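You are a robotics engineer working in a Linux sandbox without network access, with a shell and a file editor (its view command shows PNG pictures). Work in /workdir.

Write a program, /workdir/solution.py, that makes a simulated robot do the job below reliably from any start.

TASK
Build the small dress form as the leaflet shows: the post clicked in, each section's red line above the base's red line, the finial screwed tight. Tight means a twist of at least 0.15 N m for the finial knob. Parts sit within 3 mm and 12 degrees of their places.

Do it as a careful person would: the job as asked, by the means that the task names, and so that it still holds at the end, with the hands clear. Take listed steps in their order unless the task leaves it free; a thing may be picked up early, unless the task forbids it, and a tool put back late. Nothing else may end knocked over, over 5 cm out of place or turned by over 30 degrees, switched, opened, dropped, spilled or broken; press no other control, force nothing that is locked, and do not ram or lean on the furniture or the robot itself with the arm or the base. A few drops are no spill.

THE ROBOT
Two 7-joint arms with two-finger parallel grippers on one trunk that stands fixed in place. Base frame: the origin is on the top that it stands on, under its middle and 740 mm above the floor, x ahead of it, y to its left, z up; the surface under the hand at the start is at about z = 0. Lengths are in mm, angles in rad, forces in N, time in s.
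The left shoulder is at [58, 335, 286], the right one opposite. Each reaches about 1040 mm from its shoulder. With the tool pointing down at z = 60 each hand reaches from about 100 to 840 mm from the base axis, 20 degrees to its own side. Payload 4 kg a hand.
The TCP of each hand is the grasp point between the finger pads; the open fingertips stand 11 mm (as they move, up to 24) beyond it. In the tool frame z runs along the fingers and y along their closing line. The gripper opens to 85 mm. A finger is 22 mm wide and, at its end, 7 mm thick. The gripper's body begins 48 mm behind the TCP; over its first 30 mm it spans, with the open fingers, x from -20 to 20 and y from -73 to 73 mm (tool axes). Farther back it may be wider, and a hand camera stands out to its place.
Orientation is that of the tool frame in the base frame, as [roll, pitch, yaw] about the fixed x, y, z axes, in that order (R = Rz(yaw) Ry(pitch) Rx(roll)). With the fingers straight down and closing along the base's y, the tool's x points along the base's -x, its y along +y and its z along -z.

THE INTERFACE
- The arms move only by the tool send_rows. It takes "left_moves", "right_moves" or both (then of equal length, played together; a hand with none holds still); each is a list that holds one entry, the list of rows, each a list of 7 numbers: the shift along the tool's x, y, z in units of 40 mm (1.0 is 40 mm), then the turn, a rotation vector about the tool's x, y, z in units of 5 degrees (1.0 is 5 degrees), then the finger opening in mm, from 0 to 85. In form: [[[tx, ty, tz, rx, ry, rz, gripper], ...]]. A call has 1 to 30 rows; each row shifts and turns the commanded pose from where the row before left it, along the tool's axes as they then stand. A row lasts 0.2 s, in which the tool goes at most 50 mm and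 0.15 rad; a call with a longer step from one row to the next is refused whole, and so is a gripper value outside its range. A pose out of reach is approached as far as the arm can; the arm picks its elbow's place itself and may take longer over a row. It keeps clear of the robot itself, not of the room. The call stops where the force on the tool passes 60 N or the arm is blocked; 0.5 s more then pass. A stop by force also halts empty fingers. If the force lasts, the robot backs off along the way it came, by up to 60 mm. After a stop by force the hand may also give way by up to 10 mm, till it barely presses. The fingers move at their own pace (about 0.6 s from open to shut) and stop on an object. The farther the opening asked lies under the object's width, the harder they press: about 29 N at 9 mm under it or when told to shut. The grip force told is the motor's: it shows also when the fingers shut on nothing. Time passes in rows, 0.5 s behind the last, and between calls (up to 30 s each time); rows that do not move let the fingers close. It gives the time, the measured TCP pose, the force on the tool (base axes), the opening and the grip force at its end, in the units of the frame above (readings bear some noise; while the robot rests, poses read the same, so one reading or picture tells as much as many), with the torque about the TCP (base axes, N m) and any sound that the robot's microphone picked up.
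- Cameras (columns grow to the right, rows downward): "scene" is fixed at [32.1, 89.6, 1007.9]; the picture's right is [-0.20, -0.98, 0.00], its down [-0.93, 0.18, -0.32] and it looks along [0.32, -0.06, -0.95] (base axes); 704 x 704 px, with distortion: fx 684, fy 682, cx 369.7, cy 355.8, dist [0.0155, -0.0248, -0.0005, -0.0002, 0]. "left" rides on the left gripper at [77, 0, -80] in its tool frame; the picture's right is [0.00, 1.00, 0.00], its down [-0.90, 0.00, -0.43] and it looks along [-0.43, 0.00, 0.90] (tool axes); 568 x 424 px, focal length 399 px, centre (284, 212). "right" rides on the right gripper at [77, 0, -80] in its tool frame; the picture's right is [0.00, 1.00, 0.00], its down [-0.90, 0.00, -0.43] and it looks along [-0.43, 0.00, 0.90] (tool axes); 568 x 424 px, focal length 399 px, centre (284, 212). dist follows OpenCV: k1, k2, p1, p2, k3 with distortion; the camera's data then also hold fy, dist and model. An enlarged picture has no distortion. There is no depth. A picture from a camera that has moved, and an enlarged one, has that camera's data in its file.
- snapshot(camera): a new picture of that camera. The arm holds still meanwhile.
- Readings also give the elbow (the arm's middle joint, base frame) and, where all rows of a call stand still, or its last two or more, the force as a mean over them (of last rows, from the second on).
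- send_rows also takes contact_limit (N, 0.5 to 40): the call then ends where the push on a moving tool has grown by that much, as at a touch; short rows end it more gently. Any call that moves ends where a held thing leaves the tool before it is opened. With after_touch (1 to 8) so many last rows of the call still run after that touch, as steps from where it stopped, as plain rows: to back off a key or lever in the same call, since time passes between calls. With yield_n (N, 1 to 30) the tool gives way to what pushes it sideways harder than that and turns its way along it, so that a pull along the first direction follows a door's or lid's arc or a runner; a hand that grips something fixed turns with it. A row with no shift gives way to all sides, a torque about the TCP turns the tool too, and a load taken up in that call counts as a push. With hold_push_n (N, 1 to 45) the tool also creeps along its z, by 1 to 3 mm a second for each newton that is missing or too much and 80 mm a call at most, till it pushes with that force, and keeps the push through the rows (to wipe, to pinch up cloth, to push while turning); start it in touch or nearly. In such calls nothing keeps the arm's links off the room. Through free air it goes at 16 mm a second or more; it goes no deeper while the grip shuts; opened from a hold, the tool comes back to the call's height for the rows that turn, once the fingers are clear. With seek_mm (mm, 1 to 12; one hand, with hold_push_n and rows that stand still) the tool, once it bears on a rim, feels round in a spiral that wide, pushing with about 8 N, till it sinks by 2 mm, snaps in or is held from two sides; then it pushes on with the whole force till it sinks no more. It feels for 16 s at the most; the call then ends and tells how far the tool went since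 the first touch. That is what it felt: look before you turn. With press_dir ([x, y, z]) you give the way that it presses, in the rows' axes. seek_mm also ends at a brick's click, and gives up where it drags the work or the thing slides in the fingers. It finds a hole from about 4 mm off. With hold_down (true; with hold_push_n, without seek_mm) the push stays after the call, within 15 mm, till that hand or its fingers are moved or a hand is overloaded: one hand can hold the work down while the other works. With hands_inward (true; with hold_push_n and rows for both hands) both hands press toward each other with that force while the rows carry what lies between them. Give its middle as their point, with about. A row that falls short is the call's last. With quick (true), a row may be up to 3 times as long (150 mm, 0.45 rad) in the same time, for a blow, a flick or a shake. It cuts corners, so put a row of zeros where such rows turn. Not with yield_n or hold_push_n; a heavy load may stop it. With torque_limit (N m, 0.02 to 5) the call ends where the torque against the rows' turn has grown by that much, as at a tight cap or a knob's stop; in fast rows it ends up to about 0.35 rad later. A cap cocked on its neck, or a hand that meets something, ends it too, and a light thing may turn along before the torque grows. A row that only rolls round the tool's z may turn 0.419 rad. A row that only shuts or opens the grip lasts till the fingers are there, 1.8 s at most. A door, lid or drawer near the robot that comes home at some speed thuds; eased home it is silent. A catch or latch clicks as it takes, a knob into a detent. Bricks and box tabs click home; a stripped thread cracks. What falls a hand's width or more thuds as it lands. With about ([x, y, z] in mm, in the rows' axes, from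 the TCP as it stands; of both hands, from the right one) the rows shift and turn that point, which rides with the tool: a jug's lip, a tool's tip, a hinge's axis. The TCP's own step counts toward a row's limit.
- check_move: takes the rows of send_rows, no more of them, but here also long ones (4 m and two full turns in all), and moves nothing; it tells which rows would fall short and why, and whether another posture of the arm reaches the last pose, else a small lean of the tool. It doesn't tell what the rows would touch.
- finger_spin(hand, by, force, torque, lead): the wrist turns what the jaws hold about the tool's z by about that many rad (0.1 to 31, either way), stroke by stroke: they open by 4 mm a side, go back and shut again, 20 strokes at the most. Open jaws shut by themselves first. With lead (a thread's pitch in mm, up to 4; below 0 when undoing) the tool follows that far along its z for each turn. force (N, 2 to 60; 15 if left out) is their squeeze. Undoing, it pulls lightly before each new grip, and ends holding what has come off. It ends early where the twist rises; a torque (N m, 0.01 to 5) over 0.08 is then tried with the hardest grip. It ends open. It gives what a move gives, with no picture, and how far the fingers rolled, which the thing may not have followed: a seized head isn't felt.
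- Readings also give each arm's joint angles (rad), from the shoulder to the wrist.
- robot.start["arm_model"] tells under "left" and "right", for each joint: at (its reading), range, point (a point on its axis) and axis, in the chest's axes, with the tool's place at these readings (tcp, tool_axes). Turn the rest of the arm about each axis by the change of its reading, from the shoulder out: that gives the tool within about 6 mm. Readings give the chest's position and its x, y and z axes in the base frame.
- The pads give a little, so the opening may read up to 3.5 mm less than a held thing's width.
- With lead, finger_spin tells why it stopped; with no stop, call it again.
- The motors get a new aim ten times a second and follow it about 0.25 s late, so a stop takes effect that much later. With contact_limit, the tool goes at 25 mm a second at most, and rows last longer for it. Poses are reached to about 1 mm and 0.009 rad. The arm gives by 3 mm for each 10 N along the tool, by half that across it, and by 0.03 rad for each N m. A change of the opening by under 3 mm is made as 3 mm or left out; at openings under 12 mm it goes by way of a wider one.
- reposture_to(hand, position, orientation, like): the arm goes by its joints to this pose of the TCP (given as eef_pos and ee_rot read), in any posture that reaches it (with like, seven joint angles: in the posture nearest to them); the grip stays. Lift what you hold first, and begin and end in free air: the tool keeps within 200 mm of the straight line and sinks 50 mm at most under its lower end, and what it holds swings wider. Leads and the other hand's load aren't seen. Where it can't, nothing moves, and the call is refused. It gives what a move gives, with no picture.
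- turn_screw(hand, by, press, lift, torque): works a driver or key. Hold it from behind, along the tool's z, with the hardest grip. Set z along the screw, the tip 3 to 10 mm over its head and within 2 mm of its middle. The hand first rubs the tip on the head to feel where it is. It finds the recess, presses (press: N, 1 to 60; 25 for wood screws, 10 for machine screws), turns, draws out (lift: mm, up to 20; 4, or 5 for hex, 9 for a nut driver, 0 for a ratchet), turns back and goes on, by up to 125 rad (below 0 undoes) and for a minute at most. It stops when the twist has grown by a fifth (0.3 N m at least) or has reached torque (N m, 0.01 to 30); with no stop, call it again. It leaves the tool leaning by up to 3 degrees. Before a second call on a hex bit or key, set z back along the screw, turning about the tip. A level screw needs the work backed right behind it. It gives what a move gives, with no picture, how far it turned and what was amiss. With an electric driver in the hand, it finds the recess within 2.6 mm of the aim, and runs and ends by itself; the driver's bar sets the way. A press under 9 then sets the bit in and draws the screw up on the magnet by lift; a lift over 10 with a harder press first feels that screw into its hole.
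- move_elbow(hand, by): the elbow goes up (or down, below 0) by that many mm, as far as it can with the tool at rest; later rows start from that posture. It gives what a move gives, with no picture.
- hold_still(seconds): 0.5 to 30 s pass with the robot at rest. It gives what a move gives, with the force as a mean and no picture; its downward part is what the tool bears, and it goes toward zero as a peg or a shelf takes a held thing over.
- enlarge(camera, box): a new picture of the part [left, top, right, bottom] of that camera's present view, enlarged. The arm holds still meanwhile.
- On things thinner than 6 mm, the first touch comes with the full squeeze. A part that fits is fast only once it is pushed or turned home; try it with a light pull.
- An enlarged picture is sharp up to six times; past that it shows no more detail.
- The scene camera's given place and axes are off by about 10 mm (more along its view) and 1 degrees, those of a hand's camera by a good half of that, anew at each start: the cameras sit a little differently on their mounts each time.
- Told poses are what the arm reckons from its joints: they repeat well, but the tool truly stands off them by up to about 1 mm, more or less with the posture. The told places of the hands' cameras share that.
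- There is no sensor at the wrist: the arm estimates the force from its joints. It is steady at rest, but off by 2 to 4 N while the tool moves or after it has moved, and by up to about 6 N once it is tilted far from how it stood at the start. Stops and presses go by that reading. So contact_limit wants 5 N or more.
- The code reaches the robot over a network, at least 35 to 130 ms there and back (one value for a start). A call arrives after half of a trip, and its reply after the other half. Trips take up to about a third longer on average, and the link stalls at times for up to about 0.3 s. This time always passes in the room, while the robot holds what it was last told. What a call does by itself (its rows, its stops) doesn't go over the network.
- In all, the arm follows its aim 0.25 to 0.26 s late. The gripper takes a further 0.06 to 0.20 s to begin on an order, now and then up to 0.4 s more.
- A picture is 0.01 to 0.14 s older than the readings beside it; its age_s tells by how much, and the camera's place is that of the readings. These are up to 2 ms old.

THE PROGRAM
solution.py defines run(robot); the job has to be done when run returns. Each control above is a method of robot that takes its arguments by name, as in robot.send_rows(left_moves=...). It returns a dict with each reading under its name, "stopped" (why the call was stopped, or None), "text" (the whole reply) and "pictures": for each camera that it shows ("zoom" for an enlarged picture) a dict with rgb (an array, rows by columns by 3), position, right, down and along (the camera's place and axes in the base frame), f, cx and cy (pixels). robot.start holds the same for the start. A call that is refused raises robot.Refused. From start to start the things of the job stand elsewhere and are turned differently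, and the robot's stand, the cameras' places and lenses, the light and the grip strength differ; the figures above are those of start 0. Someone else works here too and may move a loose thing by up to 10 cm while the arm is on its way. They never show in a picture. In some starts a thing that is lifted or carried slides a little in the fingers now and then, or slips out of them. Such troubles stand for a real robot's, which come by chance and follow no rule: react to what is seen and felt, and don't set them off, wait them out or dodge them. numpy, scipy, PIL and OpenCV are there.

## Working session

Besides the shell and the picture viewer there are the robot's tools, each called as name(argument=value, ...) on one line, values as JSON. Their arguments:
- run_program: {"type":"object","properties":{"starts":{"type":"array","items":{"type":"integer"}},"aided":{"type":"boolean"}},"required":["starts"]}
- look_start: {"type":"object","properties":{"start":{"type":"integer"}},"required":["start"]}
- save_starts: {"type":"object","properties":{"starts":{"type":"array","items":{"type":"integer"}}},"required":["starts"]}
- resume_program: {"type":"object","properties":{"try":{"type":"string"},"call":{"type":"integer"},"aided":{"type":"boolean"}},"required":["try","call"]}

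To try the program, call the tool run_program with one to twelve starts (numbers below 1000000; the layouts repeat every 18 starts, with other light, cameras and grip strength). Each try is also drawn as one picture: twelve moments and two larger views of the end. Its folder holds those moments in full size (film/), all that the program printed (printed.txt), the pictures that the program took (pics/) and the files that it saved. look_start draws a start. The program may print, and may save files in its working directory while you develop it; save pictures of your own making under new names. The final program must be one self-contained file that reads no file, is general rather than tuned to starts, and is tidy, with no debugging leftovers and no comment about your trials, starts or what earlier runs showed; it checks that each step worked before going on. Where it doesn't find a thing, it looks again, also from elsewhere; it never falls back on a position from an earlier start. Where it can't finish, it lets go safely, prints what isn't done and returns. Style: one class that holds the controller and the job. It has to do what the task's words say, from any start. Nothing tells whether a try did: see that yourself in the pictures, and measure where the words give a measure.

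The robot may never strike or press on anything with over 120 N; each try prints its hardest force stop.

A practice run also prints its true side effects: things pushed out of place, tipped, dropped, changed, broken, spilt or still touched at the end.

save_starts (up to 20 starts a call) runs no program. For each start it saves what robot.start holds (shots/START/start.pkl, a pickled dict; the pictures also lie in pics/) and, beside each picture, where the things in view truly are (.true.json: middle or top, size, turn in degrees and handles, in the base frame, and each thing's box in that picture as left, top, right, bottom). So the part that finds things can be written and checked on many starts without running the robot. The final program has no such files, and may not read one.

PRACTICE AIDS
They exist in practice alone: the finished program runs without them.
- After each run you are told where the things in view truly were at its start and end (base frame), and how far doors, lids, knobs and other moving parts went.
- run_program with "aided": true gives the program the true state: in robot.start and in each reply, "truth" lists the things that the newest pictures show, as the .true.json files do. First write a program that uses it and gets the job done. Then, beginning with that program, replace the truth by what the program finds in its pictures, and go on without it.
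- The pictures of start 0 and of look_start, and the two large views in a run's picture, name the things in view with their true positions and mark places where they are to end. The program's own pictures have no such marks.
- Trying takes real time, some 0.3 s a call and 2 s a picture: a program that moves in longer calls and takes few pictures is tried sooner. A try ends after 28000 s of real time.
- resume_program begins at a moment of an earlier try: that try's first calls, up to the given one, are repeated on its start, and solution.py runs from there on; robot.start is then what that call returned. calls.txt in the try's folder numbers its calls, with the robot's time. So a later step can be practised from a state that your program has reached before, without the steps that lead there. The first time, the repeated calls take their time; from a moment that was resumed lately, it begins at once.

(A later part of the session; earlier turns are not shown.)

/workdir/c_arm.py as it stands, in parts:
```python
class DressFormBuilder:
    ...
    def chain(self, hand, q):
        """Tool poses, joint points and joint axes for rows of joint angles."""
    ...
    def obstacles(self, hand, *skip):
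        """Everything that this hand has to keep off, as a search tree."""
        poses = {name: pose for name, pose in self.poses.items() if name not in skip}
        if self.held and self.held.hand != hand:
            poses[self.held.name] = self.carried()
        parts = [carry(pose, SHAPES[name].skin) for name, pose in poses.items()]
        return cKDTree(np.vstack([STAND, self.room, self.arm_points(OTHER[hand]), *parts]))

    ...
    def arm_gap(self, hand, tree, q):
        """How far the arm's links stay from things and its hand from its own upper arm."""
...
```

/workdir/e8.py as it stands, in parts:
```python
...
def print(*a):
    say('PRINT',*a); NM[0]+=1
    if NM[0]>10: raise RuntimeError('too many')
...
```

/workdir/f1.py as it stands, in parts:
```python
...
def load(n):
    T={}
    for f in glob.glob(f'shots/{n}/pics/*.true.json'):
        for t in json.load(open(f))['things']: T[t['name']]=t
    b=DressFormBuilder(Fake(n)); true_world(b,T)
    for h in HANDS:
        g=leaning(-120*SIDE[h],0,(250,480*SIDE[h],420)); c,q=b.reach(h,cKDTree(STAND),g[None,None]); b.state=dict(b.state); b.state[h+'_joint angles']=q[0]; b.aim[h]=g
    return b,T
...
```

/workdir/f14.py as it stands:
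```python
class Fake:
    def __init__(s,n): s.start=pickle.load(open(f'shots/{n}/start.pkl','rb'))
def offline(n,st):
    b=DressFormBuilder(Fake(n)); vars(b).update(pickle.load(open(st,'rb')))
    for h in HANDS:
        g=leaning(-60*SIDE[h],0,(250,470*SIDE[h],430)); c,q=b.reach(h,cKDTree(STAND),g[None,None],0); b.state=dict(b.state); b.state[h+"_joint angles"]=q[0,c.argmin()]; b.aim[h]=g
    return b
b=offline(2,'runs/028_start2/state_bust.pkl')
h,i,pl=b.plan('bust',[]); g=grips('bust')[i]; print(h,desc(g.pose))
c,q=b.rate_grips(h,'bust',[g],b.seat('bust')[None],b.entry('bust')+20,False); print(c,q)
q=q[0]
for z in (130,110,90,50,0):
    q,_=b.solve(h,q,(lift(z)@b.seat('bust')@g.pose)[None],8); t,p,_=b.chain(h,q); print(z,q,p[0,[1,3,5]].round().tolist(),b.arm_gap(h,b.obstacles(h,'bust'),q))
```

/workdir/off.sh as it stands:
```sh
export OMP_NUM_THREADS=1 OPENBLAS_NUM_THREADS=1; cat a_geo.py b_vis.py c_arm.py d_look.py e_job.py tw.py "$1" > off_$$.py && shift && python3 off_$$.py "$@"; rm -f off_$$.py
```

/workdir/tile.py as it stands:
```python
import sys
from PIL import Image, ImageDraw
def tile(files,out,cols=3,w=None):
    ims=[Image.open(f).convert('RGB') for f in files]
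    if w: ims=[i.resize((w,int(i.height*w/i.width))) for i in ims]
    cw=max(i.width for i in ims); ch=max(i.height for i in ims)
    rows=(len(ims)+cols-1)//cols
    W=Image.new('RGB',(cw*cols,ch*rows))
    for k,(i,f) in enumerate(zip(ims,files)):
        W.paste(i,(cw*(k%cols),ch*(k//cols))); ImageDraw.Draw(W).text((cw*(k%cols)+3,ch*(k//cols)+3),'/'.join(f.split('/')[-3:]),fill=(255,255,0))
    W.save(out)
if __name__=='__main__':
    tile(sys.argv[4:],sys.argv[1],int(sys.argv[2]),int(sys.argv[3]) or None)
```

```bash
cd /workdir && cat runs/035_start10/trace.txt | cut -c1-200; python3 -c "
import pickle
s=pickle.load(open('shots/10/start.pkl','rb')); 
for k,v in s['arm_model']['right'].items(): print(k,v)"
```

```text
  swing right [-1.06  0.8  -1.03  1.59 -0.51  1.48  1.95] -> [-2.22  0.43 -2.19  1.6   0.36  1.79  2.15]
     at True [-2.33  0.38 -2.2   1.6   0.31  1.76  2.25] [249.7, -470.0, 430.0] [1.4, -3.0, 0.3]
  swing right [-2.33  0.38 -2.2   1.6   0.31  1.76  2.25] -> [-0.84  0.62 -1.01  1.53  0.32  1.45  0.49]
  swing right [-2.33  0.38 -2.2   1.6   0.31  1.76  2.25] -> [-1.59  0.5  -1.6   1.57  0.31  1.61  1.37]
     at True [-1.59  0.49 -1.59  1.57  0.3   1.6   1.38] [352.9, -458.7, 362.5] [0.3, -1.8, -0.8]
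  swing right [-1.59  0.5  -1.6   1.57  0.31  1.61  1.37] -> [-0.84  0.62 -1.01  1.53  0.32  1.45  0.49]
     at True [-0.84  0.62 -1.    1.53  0.31  1.45  0.49] [445.5, -384.6, 248.5] [1.3, -1.7, 0.0]
     at True [-0.84  0.62 -1.    1.53  0.31  1.45  0.49] [445.5, -384.6, 248.5] [1.3, -1.7, 0.0]
  swing right [-0.84  0.62 -1.01  1.53  0.32  1.45  0.49] -> [-0.94  0.9  -0.67  1.55  0.04  0.88 -1.46]
  swing right [-0.84  0.62 -1.01  1.53  0.32  1.45  0.49] -> [-0.89  0.76 -0.84  1.54  0.18  1.16 -0.49]
     at True [-0.9   0.76 -0.85  1.54  0.19  1.16 -0.49] [504.0, -411.3, 173.8] [0.2, -1.2, -0.3]
  swing right [-0.89  0.76 -0.84  1.54  0.18  1.16 -0.49] -> [-0.94  0.9  -0.67  1.55  0.04  0.88 -1.46]
     at True [-0.93  0.89 -0.65  1.55  0.02  0.88 -1.44] [550.4, -471.2, 91.0] [1.7, -0.4, -1.8]
     at True [-0.93  0.89 -0.65  1.55  0.02  0.88 -1.44] [550.4, -471.2, 91.0] [1.7, -0.4, -1.8]
  swing right [-0.89  0.89 -0.66  1.58  0.01  0.82 -1.49] -> [-0.57 -0.05 -0.38  2.43  2.51 -0.03 -1.24]
  swing right [-0.89  0.89 -0.66  1.58  0.01  0.82 -1.49] -> [-0.73  0.42 -0.52  2.01  1.26  0.39 -1.36]
     at True [-0.69  0.41 -0.46  2.01  1.23  0.37 -1.34] [555.6, -554.7, 202.7] [3.2, -3.3, -2.9]
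  swing right [-0.73  0.42 -0.52  2.01  1.26  0.39 -1.36] -> [-0.57 -0.05 -0.38  2.43  2.51 -0.03 -1.24]
     ! refused reposture_to it found no way there; nothing moved
  swing right [-0.73  0.42 -0.52  2.01  1.26  0.39 -1.36] -> [-0.65  0.18 -0.45  2.22  1.89  0.18 -1.3 ]
     at True [-0.63  0.18 -0.43  2.22  1.88  0.18 -1.31] [540.4, -482.1, 260.7] [1.9, -2.9, -1.4]
  swing right [-0.65  0.18 -0.45  2.22  1.89  0.18 -1.3 ] -> [-0.57 -0.05 -0.38  2.43  2.51 -0.03 -1.24]
     ! refused reposture_to it found no way there; nothing moved
  swing right [-0.65  0.18 -0.45  2.22  1.89  0.18 -1.3 ] -> [-0.61  0.07 -0.42  2.32  2.2   0.08 -1.27]
     at True [-0.7   0.07 -0.5   2.32  2.16  0.07 -1.23] [504.7, -436.9, 261.3] [0.6, -4.7, -5.4]
  swing right [-0.61  0.07 -0.42  2.32  2.2   0.08 -1.27] -> [-0.57 -0.05 -0.38  2.43  2.51 -0.03 -1.24]
     at True [-0.65 -0.07 -0.48  2.41  2.25 -0.04 -1.  ] [464.1, -384.8, 264.1] [19.2, 21.4, 21.6]
     at True [-0.65 -0.07 -0.48  2.41  2.25 -0.04 -1.  ] [464.1, -384.8, 264.1] [19.2, 21.4, 21.6]
     at True [-0.65 -0.07 -0.48  2.41  2.25 -0.04 -1.  ] [464.1, -384.8, 264.1] [19.2, 21.4, 21.6]
     at True [-0.65 -0.07 -0.48  2.41  2.25 -0.04 -1.  ] [464.1, -384.8, 264.1] [19.2, 21.4, 21.6]
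  swing right [-0.57 -0.05 -0.38  2.43  2.51 -0.03 -1.24] -> [-0.09  0.94 -0.01  2.19  2.18 -1.13 -0.01]
     ! refused reposture_to it found no way there; nothing moved
  swing right [-0.57 -0.05 -0.38  2.43  2.51 -0.03 -1.24] -> [-0.33  0.45 -0.2   2.31  2.35 -0.58 -0.63]
     ! refused reposture_to it found no way there; nothing moved
  swing right [-0.57 -0.05 -0.38  2.43  2.51 -0.03 -1.24] -> [-0.45  0.2  -0.29  2.37  2.43 -0.31 -0.94]
     ! 28 1008.4 reposture_to ['stopped (right hand): the force on the tool passed its limit at 68 N (the readings are from after the stop); the commanded pose is now the measured one']
     at False [-0.79 -0.11 -0.65  2.38  2.3  -0.01 -1.04] [480.0, -384.0, 290.2] [17.9, 5.8, 16.1]
     at False [-0.79 -0.11 -0.65  2.38  2.3  -0.01 -1.04] [480.0, -384.0, 290.2] [17.9, 5.8, 16.1]
     at False [-0.79 -0.11 -0.65  2.38  2.3  -0.01 -1.04] [480.0, -384.0, 290.2] [17.9, 5.8, 16.1]
  swing right [-0.79 -0.11 -0.65  2.38  2.3  -0.01 -1.04] -> [ 0.04  0.94  0.16  2.2   2.12 -1.25  0.07]
     ! refused reposture_to it found no way there; nothing moved
  swing right [-0.79 -0.11 -0.65  2.38  2.3  -0.01 -1.04] -> [-0.38  0.42 -0.25  2.29  2.21 -0.63 -0.48]
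     ! refused reposture_to it found no way there; nothing moved
  swing right [-0.79 -0.11 -0.65  2.38  2.3  -0.01 -1.04] -> [-0.58  0.16 -0.45  2.33  2.26 -0.32 -0.76]
     at True [-0.59  0.15 -0.46  2.33  2.26 -0.32 -0.77] [449.4, -300.5, 193.0] [1.1, -3.1, -1.8]
  swing right [-0.58  0.16 -0.45  2.33  2.26 -0.32 -0.76] -> [-0.38  0.42 -0.25  2.29  2.21 -0.63 -0.48]
     at True [-0.35  0.41 -0.22  2.29  2.2  -0.64 -0.47] [389.9, -215.7, 132.2] [1.2, -2.4, -0.9]
     at True [-0.35  0.41 -0.22  2.29  2.2  -0.64 -0.47] [389.9, -215.7, 132.2] [1.2, -2.4, -0.9]
  swing right [-0.38  0.42 -0.25  2.29  2.21 -0.63 -0.48] -> [ 0.04  0.94  0.16  2.2   2.12 -1.25  0.07]
     at True [ 0.02  0.94  0.13  2.2   2.13 -1.23  0.06] [259.9, -114.1, 88.8] [2.5, 0.1, 0.7]
     at True [ 0.02  0.94  0.13  2.2   2.13 -1.23  0.06] [259.9, -114.1, 88.8] [2.5, 0.1, 0.7]
at [-0.61087, 0.35308, -1.28648, 1.56521, 0.34191, 1.47899, 2.45201]
range [[-3.05433, 3.05433], [-2.19911, 2.19911], [-3.05433, 3.05433], [0.03491, 2.53073], [-3.05433, 3.05433], [-2.04204, 2.04204], [-3.05433, 3.05433]]
point [[60.0, -330.0, -128.3], [56.9, -334.4, 0.0], [112.8, -381.3, 197.4], [168.8, -418.3, 397.0], [325.1, -281.4, 380.0], [406.3, -214.1, 370.2], [406.4, -214.2, 202.8]]
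axis [[0.0, 0.0, 1.0], [0.5736, 0.8192, 0.0], [-0.2832, 0.1983, -0.9383], [-0.5769, 0.7464, 0.3319], [-0.7677, -0.6342, 0.0917], [-0.637, 0.7708, -0.0022], [-0.0014, 0.0017, 1.0]]
slides [False, False, False, False, False, False, False]
tcp [406.6, -214.4, 60.7]
tool_axes [[-1.0, -0.0011, -0.0014], [-0.0011, 1.0, -0.0017], [0.0014, -0.0017, -1.0]]
```

```bash
cd /workdir && cat > f21.py <<'EOF'
exec(open('f14.py').read().split("b=offline")[0])
b=offline(10,'runs/033_start10/state_finial.pkl')
def sig(q):
    tools,points,axes=b.chain('right',np.array(q,float))
    J=np.concatenate([np.cross(axes, tools[:, None, :3, 3] - points) / 400, axes], 2)
    t=time.process_time(); s=np.sqrt(np.linalg.eigvalsh(J.transpose(0,2,1)@J)[:,0]); return s,time.process_time()-t
Q=[[-0.69,0.41,-0.46,2.01,1.23,0.37,-1.34],[-0.63,0.18,-0.43,2.22,1.88,0.18,-1.31],[-0.7,0.07,-0.5,2.32,2.16,0.07,-1.23],[-0.65,-0.07,-0.48,2.41,2.25,-0.04,-1.],[-0.79,-0.11,-0.65,2.38,2.3,-0.01,-1.04],[-0.59,0.15,-0.46,2.33,2.26,-0.32,-0.77],[-0.35,0.41,-0.22,2.29,2.2,-0.64,-0.47],[-2.33,0.38,-2.2,1.6,0.31,1.76,2.25],[-0.93,0.89,-0.65,1.55,0.02,0.88,-1.44],[-0.545,-0.187,0.072,1.627,0.012,1.696,0.623],[0,0,1.57,1.6,0,1.5,0],[0,.2,1.57,1.6,0,1.5,0],[0,.6,0,.5,0,1.5,0],[0,.6,0,1.6,0,0,0],[0,.6,0,1.6,1.2,0,0],[0,.3,0,2,.6,0,0]]
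for q,s in zip(Q,sig(Q)[0]): print(q,round(s,3))
lo,hi=b.links['right']['range'].T; q=np.random.default_rng(0).uniform(lo,hi,(5000,7)); q[:,3]=np.random.default_rng(1).uniform(1,2.4,5000); s,t=sig(q); print(np.percentile(s,[1,5,10,25,50,75]),t)
t=time.process_time(); b.arm_gap('right',b.obstacles('right'),q); print(time.process_time()-t)
EOF
sh off.sh f21.py
```

```text
[-0.69, 0.41, -0.46, 2.01, 1.23, 0.37, -1.34] 0.122
[-0.63, 0.18, -0.43, 2.22, 1.88, 0.18, -1.31] 0.054
[-0.7, 0.07, -0.5, 2.32, 2.16, 0.07, -1.23] 0.026
[-0.65, -0.07, -0.48, 2.41, 2.25, -0.04, -1.0] 0.023
[-0.79, -0.11, -0.65, 2.38, 2.3, -0.01, -1.04] 0.038
[-0.59, 0.15, -0.46, 2.33, 2.26, -0.32, -0.77] 0.111
[-0.35, 0.41, -0.22, 2.29, 2.2, -0.64, -0.47] 0.218
[-2.33, 0.38, -2.2, 1.6, 0.31, 1.76, 2.25] 0.267
[-0.93, 0.89, -0.65, 1.55, 0.02, 0.88, -1.44] 0.347
[-0.545, -0.187, 0.072, 1.627, 0.012, 1.696, 0.623] 0.43
[0, 0, 1.57, 1.6, 0, 1.5, 0] 0.016
[0, 0.2, 1.57, 1.6, 0, 1.5, 0] 0.131
[0, 0.6, 0, 0.5, 0, 1.5, 0] 0.138
[0, 0.6, 0, 1.6, 0, 0, 0] 0.21
[0, 0.6, 0, 1.6, 1.2, 0, 0] 0.058
[0, 0.3, 0, 2, 0.6, 0, 0] 0.091
[0.04 0.09 0.13 0.21 0.29 0.35] 0.014516466000000006
0.20496367999999998
```

```bash
cd /workdir && for s in 4 9 11; do echo "=== $s"; sed -n '/install finial/,$p' runs/033_start$s/trace.txt | grep -v "rec \|-> \|finger_spin\|spin " | cut -c1-170 | head -48; done
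```

```text
=== 4
[424 t951] install finial
  plan right y0 L-65 [16.  0. 29.] w 26.7 [ 444.  -402.4   13.4] tilt 82.0 yaw -27.4
[426 t960] take right finial .
    fit 62 take finial 2 0.91 [-1.21 -0.19 -0.32 -0.19  0.74 -0.  ] [ 452.5 -385.    12.5] tilt 92.5 yaw 131.6
    fit 63 take finial 1 0.12 [ 0.26  0.04 -0.03 -2.74 -0.32  0.  ] [ 452.6 -385.1   12.7] tilt 92.5 yaw 128.7
PRINT finial: it is no longer where it was; trying again
[436 t990] recover finial
[438 t992] search ['base'] [357. -34.   0.]
[438 t992] survey [357. -34.] 0 ['base']
[443 t999] locate finial
    fit 64 locate finial 2 0.36 [-3.43  4.84  0.19 -9.61 -3.36  0.  ] [362.9 -31.3 261. ] tilt 10.2 yaw -101.4
  plan right y0 L0 [ 0.  0. 28.] w 26.7 None
[453 t1033] take right finial .
    fit 66 take finial 2 0.55 [  6.29   3.3   -3.46 -11.24   9.03  -0.04] [356.9 -26.3 258.4] tilt 7.2 yaw 108.8
    fit 67 take finial 1 0.39 [ 0.78  0.3  -0.79 -0.99  2.72 -0.  ] [356.3 -25.7 257.1] tilt 13.4 yaw 108.4
    fit 68 take finial 4 0.43 [-0.02  0.02 -0.11 -0.24  0.07  0.  ] [356.8 -26.4 257.9] tilt 10.9 yaw 108.8
    jaws 0 5.9 25.8
PRINT finial: the fingers did not close on it; trying again
[467 t1068] recover finial
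[469 t1072] search ['base'] [357. -34.   0.]
[469 t1072] survey [357. -34.] 0 ['base']
[473 t1080] locate finial
    fit 69 locate finial 2 0.25 [ 0.79 -0.89 -2.6  11.82 -4.72  0.04] [355.9 -34.1 258.2] tilt 12.7 yaw -102.1
    fit 71 locate finial 2 0.20 [ 0.39 -0.09  0.33 -2.63  5.06 -0.01] [357.1 -34.2 266.1] tilt 5.7 yaw -101.8
[480 t1100] search ['finial'] [360. -32. 244.]
[480 t1100] survey [360. -32.] 0 ['finial']
  plan right y0 L65 [-16.   0.  29.] w 26.7 [ 268. -212.   26.] tilt 0.0 yaw -75.0
[495 t1138] take right finial .
    fit 73 take finial 2 0.89 [ 0.11  0.09 -1.2   0.38  0.54 -0.  ] [ 411.6 -444.2   13.4] tilt 93.1 yaw -100.0
    fit 74 take finial 4 0.87 [-0.   -0.07  0.02  0.14 -0.02 -0.  ] [ 411.7 -444.2   13.5] tilt 93.2 yaw -101.2
    jaws 0 26.9 26.9
    fit 75 check_hold finial 1 0.92 [ 0.44 -0.59 -0.75 -0.53  0.29 -0.  ] [ 411.3 -444.8   73.3] tilt 93.7 yaw -106.5
[511 t1172] bring . 60
    way right 2 0 5 5.2
     ! refused reposture_to it found no way there; nothing moved
    fit 76 check_hold finial 1 0.93 [ 0.75 -0.53 -1.11 -0.7   0.55 -0.  ] [ 267.7 -214.2   85.2] tilt 0.8 yaw -74.8
[520 t1196] set_down .
    steer True [ 268. -212.   14.] [0. 0. 0.] [-2.5, 2.8, -2.0]
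     ! 522 1202.1 send_rows ['stopped in row 11 (right hand): contact']
     ! 524 1205.3 send_rows ['stopped in row 8 (right hand): contact']
    steer False [ 268. -212.    4.] [0.  0.  4.3] [-0.2, 1.9, -2.1]
    release [ 268.   -212.      8.29] [-0.2, 1.9, -2.1]
  plan left y0 L0 [ 0.  0. 28.] w 26.7 None
[530 t1222] take left finial .
    fit 77 take finial 2 0.91 [ 1.23 -0.91  0.15 -0.26 -0.3  -0.  ] [ 267.1 -210.8   26.2] tilt 0.4 yaw 165.0
    fit 78 take finial 4 0.91 [ 0.02  0.02 -0.02  0.03  0.06  0.  ] [ 266.9 -210.8   26.5] tilt 0.2 yaw 165.0
    jaws 0 26.9 26.8
    fit 79 check_hold finial 1 0.93 [ 0.01  0.04 -0.05  0.08 -0.31  0.  ] [ 266.2 -211.7   86.9] tilt 0.3 yaw 165.3
=== 9
[406 t925] install finial
  plan left y0 L55 [-15.   0.  31.] w 26.7 [ 348. -420.   26.] tilt 0.0 yaw -60.0
[408 t932] take left finial .
    fit 58 take finial 2 0.89 [-0.59  3.    0.21  1.04 -0.74  0.  ] [ 345.9 -392.5   23.1] tilt 92.7 yaw -34.3
    fit 59 take finial 1 0.03 [-0.    0.08  0.06 -0.56  0.43 -0.  ] [ 345.8 -392.4   23.1] tilt 93.1 yaw -38.5
PRINT finial: it is no longer where it was; trying again
[422 t966] recover finial
[424 t969] search ['base'] [317. -37.   0.]
[424 t969] survey [317. -37.] 0 ['base']
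[434 t999] survey [317. -37.] 90.0 ['base']
[437 t1008] survey (270, -60) 90 ['base']
[439 t1010] survey (270, 60) -90 ['base']
[445 t1026] locate finial
    fit 60 locate finial 2 0.24 [ 1.87 -2.22  1.8   2.83  5.94  0.01] [320.  -36.  262.6] tilt 6.6 yaw 65.9
    fit 62 locate finial 2 0.19 [ 1.53  0.17  0.8   2.04 -2.35 -0.01] [317.6 -35.5 266.6] tilt 3.1 yaw 65.7
[455 t1051] search ['finial'] [ 350. -409.   24.]
[455 t1051] survey [ 350. -409.] 0 ['finial']
  plan right y0 L55 [-15.   0.  31.] w 26.7 [ 428. -276.   26.] tilt 0.0 yaw -105.0
[469 t1089] take right finial .
    fit 64 take finial 2 0.90 [ 0.64  0.43 -1.02  0.51 -5.59  0.  ] [ 348.9 -311.1   22.4] tilt 88.4 yaw 53.8
    fit 65 take finial 4 0.87 [-0.12 -0.02  0.26  0.19 -0.2   0.  ] [ 349.1 -311.3   22.5] tilt 88.4 yaw 53.3
    jaws 0 26.8 25.7
    fit 66 check_hold finial 1 0.73 [-0.74 -0.62  0.18 -0.49  1.17 -0.  ] [ 348.8 -312.2   83.5] tilt 89.6 yaw 64.1
[485 t1124] bring . 60
    fit 67 check_hold finial 1 0.92 [-0.69 -0.63  0.24 -0.53  0.65  0.  ] [ 427.2 -276.9   86.4] tilt 0.7 yaw -105.0
[488 t1133] set_down .
    steer True [ 428. -276.   14.] [0. 0. 0.] [3.3, 1.3, 2.3]
     ! 490 1139.0 send_rows ['stopped in row 10 (right hand): contact']
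     ! 492 1142.1 send_rows ['stopped in row 8 (right hand): contact']
    steer False [ 428. -276.    4.] [0.  0.  5.8] [4.1, 1.2, 1.1]
    release [ 428.   -276.      9.78] [4.1, 1.2, 1.1]
  plan right y0 L0 [ 0.  0. 28.] w 26.7 None
[498 t1159] take right finial .
    fit 68 take finial 2 0.88 [ 3.11  1.27 -0.18  0.07  0.24 -0.  ] [ 429.3 -272.9   25.8] tilt 0.3 yaw 45.0
    fit 69 take finial 4 0.89 [ 0.05 -0.02  0.1   0.03  0.09  0.  ] [ 429.3 -272.9   25.9] tilt 0.3 yaw 45.0
    jaws 0 26.8 25.1
    fit 70 check_hold finial 1 0.93 [-0.2  -0.25  0.8   6.58  1.7  -0.  ] [ 429.8 -273.9   86.5] tilt 7.0 yaw 44.9
[514 t1191] bring . 30.19999999999999
[516 t1196] line_up .
    fit 71 line_up post 2 0.77 [-0.26 -0.5  -0.64  0.   -0.   -0.  ] [317.4 -37.4 131.4] tilt 0.0 yaw 65.8
    fit 73 hold_in finial 2 0.57 [-1.94  0.47 -0.63  6.21  0.97 -0.01] [317.5 -38.8 290.4] tilt 6.3 yaw 110.8
    steer True [317.43 -37.37 274.  ] [0. 0. 0.] [0.4, 2.8, -0.8]
    steer True [317.43 -37.37 257.  ] [0. 0. 0.] [0.1, 2.7, 1.6]
[529 t1233] screw
     ! 530 1236.7 send_rows ['stopped in row 16 (right hand): contact']
    steer True [317.43 -37.37 245.8 ] [0. 0. 0.] [-0.6, 1.0, 3.3]
    release [318.95 -32.21 243.26] [-2.0, 2.5, -2.8]
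[538 t1449] locate finial
=== 11
[393 t891] install finial
  plan right y0 L65 [-16.   0.  29.] w 26.7 [ 236. -260.   26.] tilt 0.0 yaw -75.0
[395 t900] take right finial .
    fit 58 take finial 2 0.80 [ 0.2  -0.47  0.28 -0.27  0.42  0.  ] [ 235.8 -250.7   22.4] tilt 93.3 yaw -81.6
    fit 59 take finial 4 0.82 [-0.05  0.05  0.03 -0.13 -0.21 -0.  ] [ 235.7 -250.5   22.7] tilt 93.2 yaw -80.4
    jaws 0 26.9 39.3
    fit 60 check_hold finial 1 0.94 [ 0.    0.61 -0.25  0.78  0.28  0.  ] [ 235.3 -250.7   82.2] tilt 93.6 yaw -85.8
[411 t935] bring . 60
     ! 412 940.2 reposture_to ['stopped (right hand): the held thing left the tool; the commanded pose is now the measured one']
PRINT finial: it slipped out of the fingers; trying again
[412 t940] recover finial
[414 t944] search ['base'] [350. -42.   0.]
[414 t944] survey [350. -42.] 0 ['base']
[417 t952] survey [350. -42.] 90.0 ['base']
[421 t961] locate finial
    fit 61 locate finial 2 0.21 [-0.42 -2.7  -2.33 -8.15 -4.07  0.01] [349.2 -44.  258.4] tilt 9.1 yaw -10.4
    fit 63 locate finial 2 0.15 [ 0.66  0.77  1.55 -6.06 13.39  0.02] [351.4 -41.  267.3] tilt 14.7 yaw -11.4
[429 t989] search ['finial'] [351. -71. 515.]
[429 t989] survey [351. -71.] 0 ['finial']
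[434 t1002] survey [351. -71.] 90.0 ['finial']
[436 t1009] survey (270, -60) 90 ['finial']
[438 t1012] survey (270, 60) -90 ['finial']
  plan left y0 L-35 [10.  0. 36.] w 26.6 [ 204. -132.   17.] tilt 0.0 yaw 180.0
[450 t1041] take left finial .
    fit 65 take finial 2 0.28 [-0.5  -1.55  1.39  6.23 -1.96  0.03] [ 151.5 -230.9   10.3] tilt 36.4 yaw -94.2
PRINT finial: it is no longer where it was; trying again
[458 t1066] recover finial
[460 t1069] search ['base'] [350. -42.   0.]
[460 t1069] survey [350. -42.] 0 ['base']
[467 t1084] survey [350. -42.] 90.0 ['base']
[469 t1090] survey (270, -60) 90 ['base']
[471 t1092] survey (270, 60) -90 ['base']
[477 t1105] locate finial
    fit 66 locate finial 2 0.28 [ 3.29 -3.44  1.23  3.56 -0.05 -0.  ] [352.8 -45.8 262. ] tilt 3.6 yaw -10.7
    fit 68 locate finial 2 0.27 [ 3.88 -2.05  2.67  0.47 -9.17 -0.  ] [353.4 -44.4 268.4] tilt 9.2 yaw -10.8
[485 t1126] search ['finial'] [ 147. -241.   -5.]
[485 t1126] survey [ 260. -241.] 0 ['finial']
[496 t1148] survey [ 260. -241.] 90.0 ['finial']
[510 t1186] survey (310, -240) 0 ['finial']
[521 t1212] survey (260, -380) 60 ['finial']
[533 t1244] survey (400, -330) 0 ['finial']
[544 t1271] survey (270, -60) 90 ['finial']
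[547 t1280] survey (270, 60) -90 ['finial']
  plan left y0 L35 [-10.   0.  36.] w 26.6 [ 172. -228.   17.] tilt 0.0 yaw -105.0
[557 t1305] take left finial .
    fit 70 take finial 2 0.56 [ 0.94  0.07 -1.65  0.34 -6.6   0.  ] [ 152.3 -233.     7. ] tilt 30.1 yaw 43.2
    fit 71 take finial 4 0.61 [-0.02 -0.    0.32 -0.91  0.45  0.  ] [ 152.2 -233.1    7.1] tilt 31.0 yaw 43.0
    jaws 0 26.5 38.6
```

```bash
cd /workdir && python3 tile.py v/t.png 1 1500 runs/033_start4/log5.png; sed -n '/install finial/,$p' runs/033_start11/trace.txt | grep  "rec \|finger_spin\|spin \|release" | cut -c1-170 | head -40;  sed -n '/install finial/,$p' runs/033_start9/trace.txt | grep  "rec \|finger_spin\|spin \|release" | cut -c1-170 | head -40; grep -h "search \['base\|survey.*base\|rec base" runs/033_start9/trace.txt
```

```text
    rec base 1 0.83 [351.1 -42.3  12.2] tilt 0.1 yaw -10.3
    rec finial 2 0.46 [ 152.6 -232.5    9.1] tilt 36.7 yaw 101.5
    rec base 1 0.71 [351.3 -41.7  13.1] tilt 1.4 yaw -10.7
    rec finial 3 0.34 [ 150.8 -229.1   10.2] tilt 29.2 yaw -92.1
    rec finial 3 0.39 [ 150.1 -227.6   14.1] tilt 103.8 yaw 20.0
    rec finial 3 0.35 [ 150.5 -232.    13.4] tilt 81.5 yaw -136.6
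    rec finial 2 0.46 [ 152.4 -232.7    8.8] tilt 36.6 yaw -171.4
    release [ 172. -228.   -5.] [-0.3, 2.9, 0.2]
    release [ 300.   -196.     15.24] [1.9, 1.2, 0.2]
    rec base 1 0.8 [351.  -42.3  12.4] tilt 0.2 yaw -10.3
    rec finial 3 0.71 [ 275.9 -187.    21.2] tilt 93.8 yaw -116.2
    release [ 396.   -164.      5.18] [0.1, 0.2, -0.6]
[744 t1776] spin right 25 0.21
     ! 745 1839.6 finger_spin ['fingers rolled: 16.232', 'strokes: 6']
   -> spin False
[745 t1840] spin right 25 0.21
     ! 746 1912.4 finger_spin ['fingers rolled: 15.708', 'strokes: 6']
   -> spin False
[746 t1912] spin right 25 0.21
     ! 747 1951.9 finger_spin ['fingers rolled: 5.603', 'strokes: 4', 'stopped: the twist at the wrist rose to the torque asked for']
   -> spin True
[747 t1952] spin right 3 0.3
     ! 748 1969.8 finger_spin ['fingers rolled: 0.035', 'strokes: 2', 'stopped: the twist at the wrist rose to the torque asked for']
   -> spin True
    release [352.53 -43.36 248.4 ] [0.2, 0.4, -0.7]
    rec base 1 0.71 [317.7 -37.   13.2] tilt 0.4 yaw -9.4
    rec finial 3 0.83 [ 349.7 -311.9   22. ] tilt 93.9 yaw 68.3
    release [ 428.   -276.      9.78] [4.1, 1.2, 1.1]
[532 t1240] spin right 25 0.21
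     ! 533 1303.4 finger_spin ['fingers rolled: 16.354', 'strokes: 6']
   -> spin False
[533 t1303] spin right 25 0.21
     ! 534 1375.0 finger_spin ['fingers rolled: 15.708', 'strokes: 6']
   -> spin False
[534 t1375] spin right 25 0.21
     ! 535 1423.6 finger_spin ['fingers rolled: 6.336', 'strokes: 5', 'stopped: the twist at the wrist rose to the torque asked for']
   -> spin True
[535 t1424] spin right 3 0.3
     ! 536 1445.8 finger_spin ['fingers rolled: 3.002', 'strokes: 3']
   -> spin False
    release [318.95 -32.21 243.26] [-2.0, 2.5, -2.8]
[11 t38] search ['base'] [300 -10]
[11 t38] survey [300 -10] 0 ['base']
    rec base 1 0.76 [308.7 -40.4  19.4] tilt 0.9 yaw 65.9
   -> survey ['base']
[424 t969] search ['base'] [317. -37.   0.]
[424 t969] survey [317. -37.] 0 ['base']
[434 t999] survey [317. -37.] 90.0 ['base']
[437 t1008] survey (270, -60) 90 ['base']
[439 t1010] survey (270, 60) -90 ['base']
    rec base 1 0.71 [317.7 -37.   13.2] tilt 0.4 yaw -9.4
   -> survey ['base']
```

View /workdir/v/t.png

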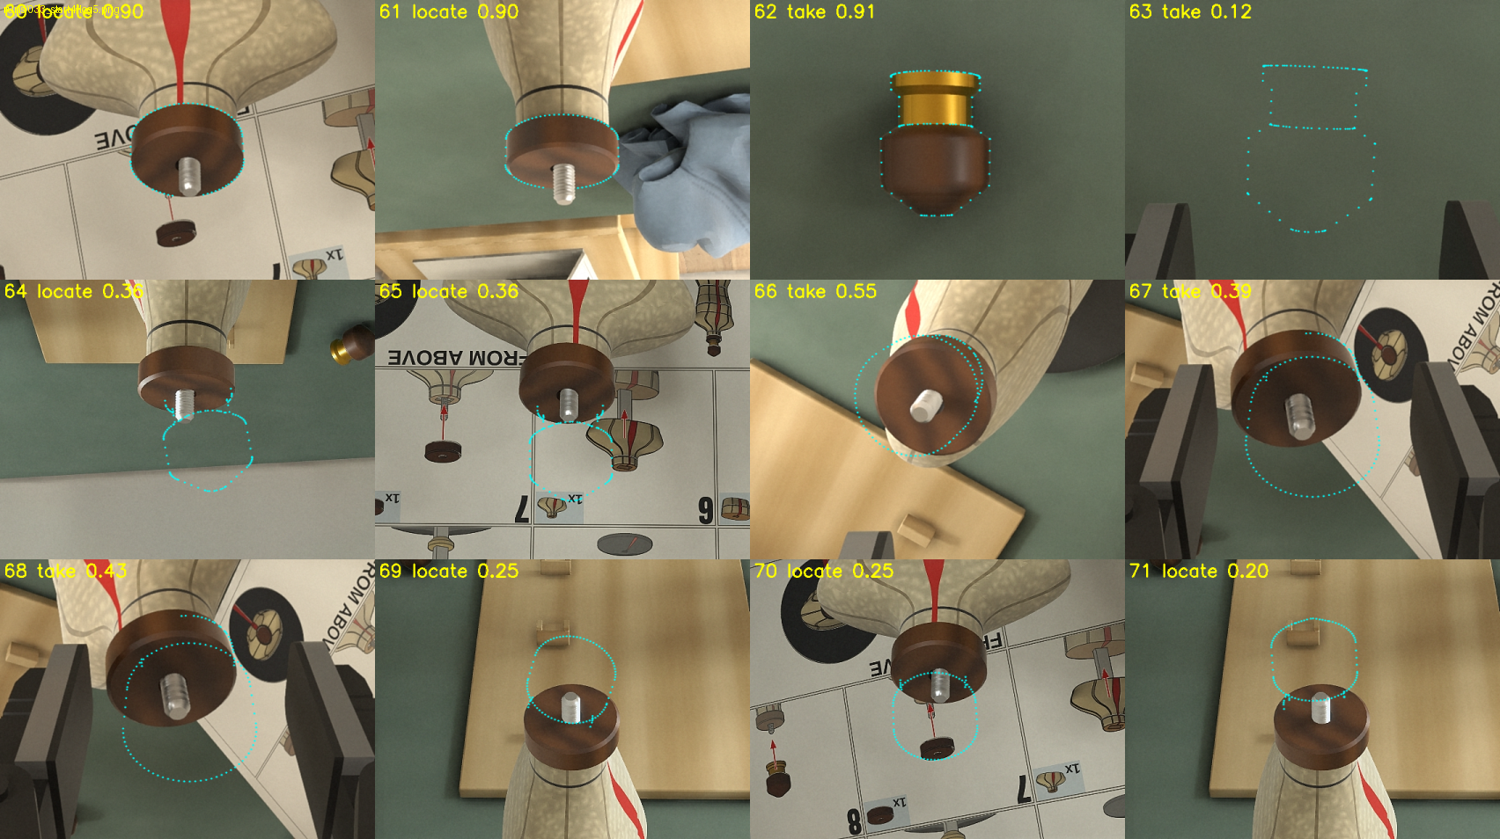

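```bash
cd /workdir && python3 tile.py v/t.png 1 1300 runs/033_start11/log5.png runs/033_start11/log6.png; sed -n '/^\[557/,$p' runs/033_start11/trace.txt | grep -v "rec \|-> \|finger_spin\|spin " | cut -c1-170 | head -50; grep -h " locate .* 2 " runs/033_start*/trace.txt | awk '{print $4,$6}' | sort | awk '{a[$1]=a[$1]" "$2} END{for(k in a) print k,a[k]}'
```

```text
[557 t1305] take left finial .
    fit 70 take finial 2 0.56 [ 0.94  0.07 -1.65  0.34 -6.6   0.  ] [ 152.3 -233.     7. ] tilt 30.1 yaw 43.2
    fit 71 take finial 4 0.61 [-0.02 -0.    0.32 -0.91  0.45  0.  ] [ 152.2 -233.1    7.1] tilt 31.0 yaw 43.0
    jaws 0 26.5 38.6
    fit 72 check_hold finial 1 0.65 [ 0.46  0.21  0.17 -0.35  1.09 -0.  ] [ 151.6 -232.7   67.4] tilt 32.5 yaw 42.7
[575 t1345] bring . 60
     ! refused reposture_to it found no way there; nothing moved
    fit 73 check_hold finial 1 0.65 [ 0.53  0.23 -0.38 -0.4   1.17  0.  ] [ 172.5 -228.9   76.9] tilt 1.2 yaw -105.0
[580 t1354] set_down .
    steer True [ 172. -228.    5.] [0. 0. 0.] [0.3, 0.9, 1.1]
    steer True [ 172. -228.   -5.] [0. 0. 0.] [-0.3, 2.9, 0.2]
    release [ 172. -228.   -5.] [-0.3, 2.9, 0.2]
  plan left y0 L0 [ 0.  0. 28.] w 26.7 None
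[588 t1373] take left finial .
    fit 74 take finial 2 0.62 [-1.56  4.01 -4.56 -3.5  15.75  0.01] [ 173.1 -223.9   12.4] tilt 16.1 yaw -30.5
    fit 75 take finial 1 0.38 [-0.17  0.56  0.03  1.26  0.66  0.01] [ 173.2 -223.4   12.4] tilt 16.6 yaw -30.5
    fit 76 take finial 1 0.36 [-0.29  0.29  0.05 -1.71  2.43  0.01] [ 173.2 -223.5   12.7] tilt 18.8 yaw -30.7
    fit 77 take finial 4 0.46 [ 0.02 -0.03  0.35 -0.28  0.11 -0.  ] [ 173.4 -223.9   13. ] tilt 16.2 yaw -30.5
    jaws 0 26.5 38.4
    fit 78 check_hold finial 1 0.37 [ 0.42  0.2  -0.05 -1.93 -1.58  0.04] [ 171.9 -222.9   68. ] tilt 15.6 yaw -30.3
    fit 79 hold_in finial 1 0.61 [-1.07 -0.    1.14  2.   21.71  0.05] [ 171.3 -222.9   69.3] tilt 37.8 yaw -31.9
[606 t1411] bring . 30.19999999999999
[608 t1417] line_up .
    fit 80 line_up post 2 0.91 [ 0.1  -0.15  0.05  0.   -0.   -0.  ] [350.3 -41.9 132.1] tilt 0.0 yaw -10.7
    fit 82 hold_in finial 2 0.35 [-7.3  -2.45  1.78 16.5   1.97  0.01] [343.2 -45.1 292.7] tilt 16.6 yaw 4.6
    steer True [350.25 -41.87 274.  ] [0. 0. 0.] [0.8, 0.2, -0.3]
    fit 84 line_up post 2 0.76 [-0.12  0.48  0.31 -0.   -0.   -0.  ] [350.2 -41.4 132.3] tilt 0.0 yaw -10.7
    fit 86 hold_in finial 2 0.34 [  4.86  -1.07   7.44  -2.32 -15.18   0.01] [354.8 -42.5 298.4] tilt 15.4 yaw 4.6
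    steer True [350.22 -41.38 274.  ] [ 0. -0.  0.] [-0.2, 0.7, 0.5]
    fit 88 line_up post 2 0.74 [-0.23 -0.25  0.18  0.   -0.   -0.  ] [349.9 -41.6 132.2] tilt 0.0 yaw -10.7
    fit 90 hold_in finial 2 0.41 [ 7.54  5.49  0.3  -8.92 -1.61  0.  ] [357.3 -35.1 291.3] tilt 9.1 yaw 4.4
    steer True [349.95 -41.59 274.  ] [0. 0. 0.] [0.7, 1.1, -0.5]
PRINT finial: it cannot be lined up; trying again
[641 t1517] recover finial
[641 t1517] put_back
[641 t1517] bring . 60 [0. 2. 2. 2. 2. 2. 2. 2. 2. 2. 2. 2. 2. 2. 2. 2. 2. 2. 2. 2. 2. 2. 2. 2. 2. 3. 3. 3. 3. 3. 3. 3. 3. 3. 3. 3. 3. 3. 3. 3. 3. 3. 3. 3. 3. 3. 3. 3. 3.
 3. 3. 3. 3. 3. 3. 3. 3. 3. 3. 3. 3. 3. 3. 3. 3. 3. 3. 3. 3. 3. 3. 3. 3. 3. 3. 3. 3. 3. 3. 3. 3. 3. 3. 3. 3. 3. 3. 3. 3. 3. 3. 3. 3. 3. 3. 3. 3. 3. 3. 3. 3. 3. 3. 3. 3. 3
 3. 3. 3. 3. 3. 3. 3. 3. 3. 3. 3. 3. 3. 3. 3. 3. 3. 3. 3. 3. 3. 3. 3. 3. 3. 3. 3. 3. 3. 3. 3. 3. 3. 3. 3. 3. 3. 3. 3. 3. 3. 3. 3. 3. 3. 3. 3. 3. 3. 3. 3. 3. 3. 3. 3. 3. 3
 2. 2. 2. 2. 2. 2. 2. 2. 2. 2. 2. 2. 2. 2. 2. 2. 2. 2. 2. 3. 3. 3. 3. 3. 3. 3. 3. 3. 3. 3. 3. 3. 3. 3. 3. 3. 3. 3. 3. 3. 3. 3. 3. 3. 3. 3. 3. 3. 3. 3. 3. 3. 3. 3. 3. 3. 3
 3. 3. 3. 3. 3. 3. 3. 3. 3. 3. 3. 3. 3. 3. 3. 3. 3. 3. 3. 3. 3. 3. 3. 3. 3. 3. 3. 3. 3. 3. 3. 3. 3. 3. 3. 3. 3. 3. 3. 3. 3. 3. 3. 3. 3. 3. 3. 3. 3. 3. 3. 3. 3. 3. 3. 3. 3
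 3. 3. 3. 3. 3. 3. 3. 3. 3. 3. 3. 3. 3. 3. 3. 3. 3. 3. 3. 3. 3. 3. 3. 3. 3. 3. 3. 3. 3. 3. 3. 3. 3. 3. 3. 3. 3. 3. 3. 3. 3. 3. 3. 3. 3. 3. 3. 3. 3. 3. 3. 3. 3. 3. 3. 2. 2
 2. 2. 2. 2. 2. 2. 2. 2. 2. 2. 2. 2. 2. 3. 3. 3. 3. 3. 3. 3. 3. 3. 3. 3. 3. 3. 3. 3. 3. 3. 3. 3. 3. 3. 3. 3. 3. 3. 3. 3. 3. 3. 3. 3. 3. 3. 3. 3. 3. 3. 3. 3. 3. 3. 3. 3. 3
 3. 3. 3. 3. 3. 3. 3. 3. 3. 3. 3. 3. 3. 3. 3. 3. 3. 3. 3. 3. 3. 3. 3. 3. 3. 3. 3. 3. 3. 3. 3. 3. 3. 3. 3. 3. 3. 3. 3. 3. 3. 3. 3. 3. 3. 3. 3. 3. 3. 3. 3. 3. 3. 3. 3. 3. 3
 3. 3. 3. 3. 3. 3. 3. 3. 3. 3. 3. 3. 3. 3. 3. 3. 3. 3. 3. 3. 3. 3. 3. 3. 3. 3. 3. 3. 3. 3. 3. 3. 3. 3. 3. 3. 3. 3. 3. 3. 3. 3. 3. 3. 3. 3. 3. 3. 3. 2. 2. 2. 2. 2. 2. 2. 2
 2. 2. 2. 2. 2. 2. 2. 3. 3. 3. 3. 3. 3. 3. 3. 3. 3. 3. 3. 3. 3. 3. 3. 3. 3. 3. 3. 3. 3. 3. 3. 3. 3. 3. 3. 3. 3. 3. 3. 3. 3. 3. 3. 3. 3. 3. 3. 3. 3. 3. 3. 3. 3. 3. 3. 3. 3
 3. 3. 3. 3. 3. 3. 3. 3. 3. 3. 3. 3. 3. 3. 3. 3. 3. 3. 3. 3. 3. 3. 3. 3. 3. 3. 3. 3. 3. 3. 3. 3. 3. 3. 3. 3. 3. 3. 3. 3. 3. 3. 3. 3. 3. 3. 3. 3. 3. 3. 3. 3. 3. 3. 3. 3. 3
 3. 3. 3. 3. 3. 3. 3. 3. 3. 3. 3. 3. 3. 3. 3. 3. 3. 3. 3. 3. 3. 3. 3. 3. 3. 3. 3. 3. 3. 3. 3. 3. 3. 3. 3. 3. 3. 3. 3. 3. 3. 3. 3. 2. 2. 2. 2. 2. 2. 2. 2. 2. 2. 2. 2. 2. 2
 2. 3. 3. 3. 3. 3. 3. 3. 3. 3. 3. 3. 3. 3. 3. 3. 3. 3. 3. 3. 3. 3. 3. 3. 3. 3. 3. 3. 3. 3. 3. 3. 3. 3. 3. 3. 3. 3. 3. 3. 3. 3. 3. 3. 3. 3. 3. 3. 3. 3. 3. 3. 3. 3. 3. 3. 3
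 3. 3. 3. 3. 3. 3. 3. 3. 3. 3. 3. 3. 3. 3. 3. 3. 3. 3. 3. 3. 3. 3. 3. 3. 3. 3. 3. 3. 3. 3. 3. 3. 3. 3. 3. 3. 3. 3. 3. 3. 3. 3. 3. 3. 3. 3. 3. 3. 3. 3. 3. 3. 3. 3. 3. 3. 3
 3. 3. 3. 3. 3. 3. 3. 3. 3. 3. 3. 3. 3. 3. 3. 3. 3. 3. 3. 3. 3. 3. 3. 3. 3. 3. 3. 3. 3. 3. 3. 3. 3. 3. 3. 3. 3.]
waist  0.12 0.12 0.13 0.13 0.13 0.13 0.13 0.13 0.13 0.13 0.13 0.13 0.13 0.13 0.13 0.13 0.13 0.14 0.14 0.14 0.14 0.14 0.14 0.14 0.14 0.14 0.15 0.15 0.15 0.23 0.53 0.57 0.66 0.66 0.68 0.69 0.70
finial  0.15 0.19 0.19 0.20 0.21 0.22 0.24 0.25 0.27 0.28 0.36 0.67 0.68 0.78 0.81 0.82 0.83 0.83
bust  0.59 0.62 0.68 0.69 0.70 0.71 0.72
hip  0.61 0.63 0.68 0.72 0.73 0.73 0.73 0.75
disc  0.65 0.72 0.78 0.90 0.90 0.92 0.93
shoulder  0.47 0.55 0.59 0.60 0.61 0.63 0.69
post  0.08 0.09 0.09 0.09 0.10 0.10 0.11 0.12 0.12 0.13 0.61 0.71 0.74 0.76 0.77 0.77 0.81 0.83
```

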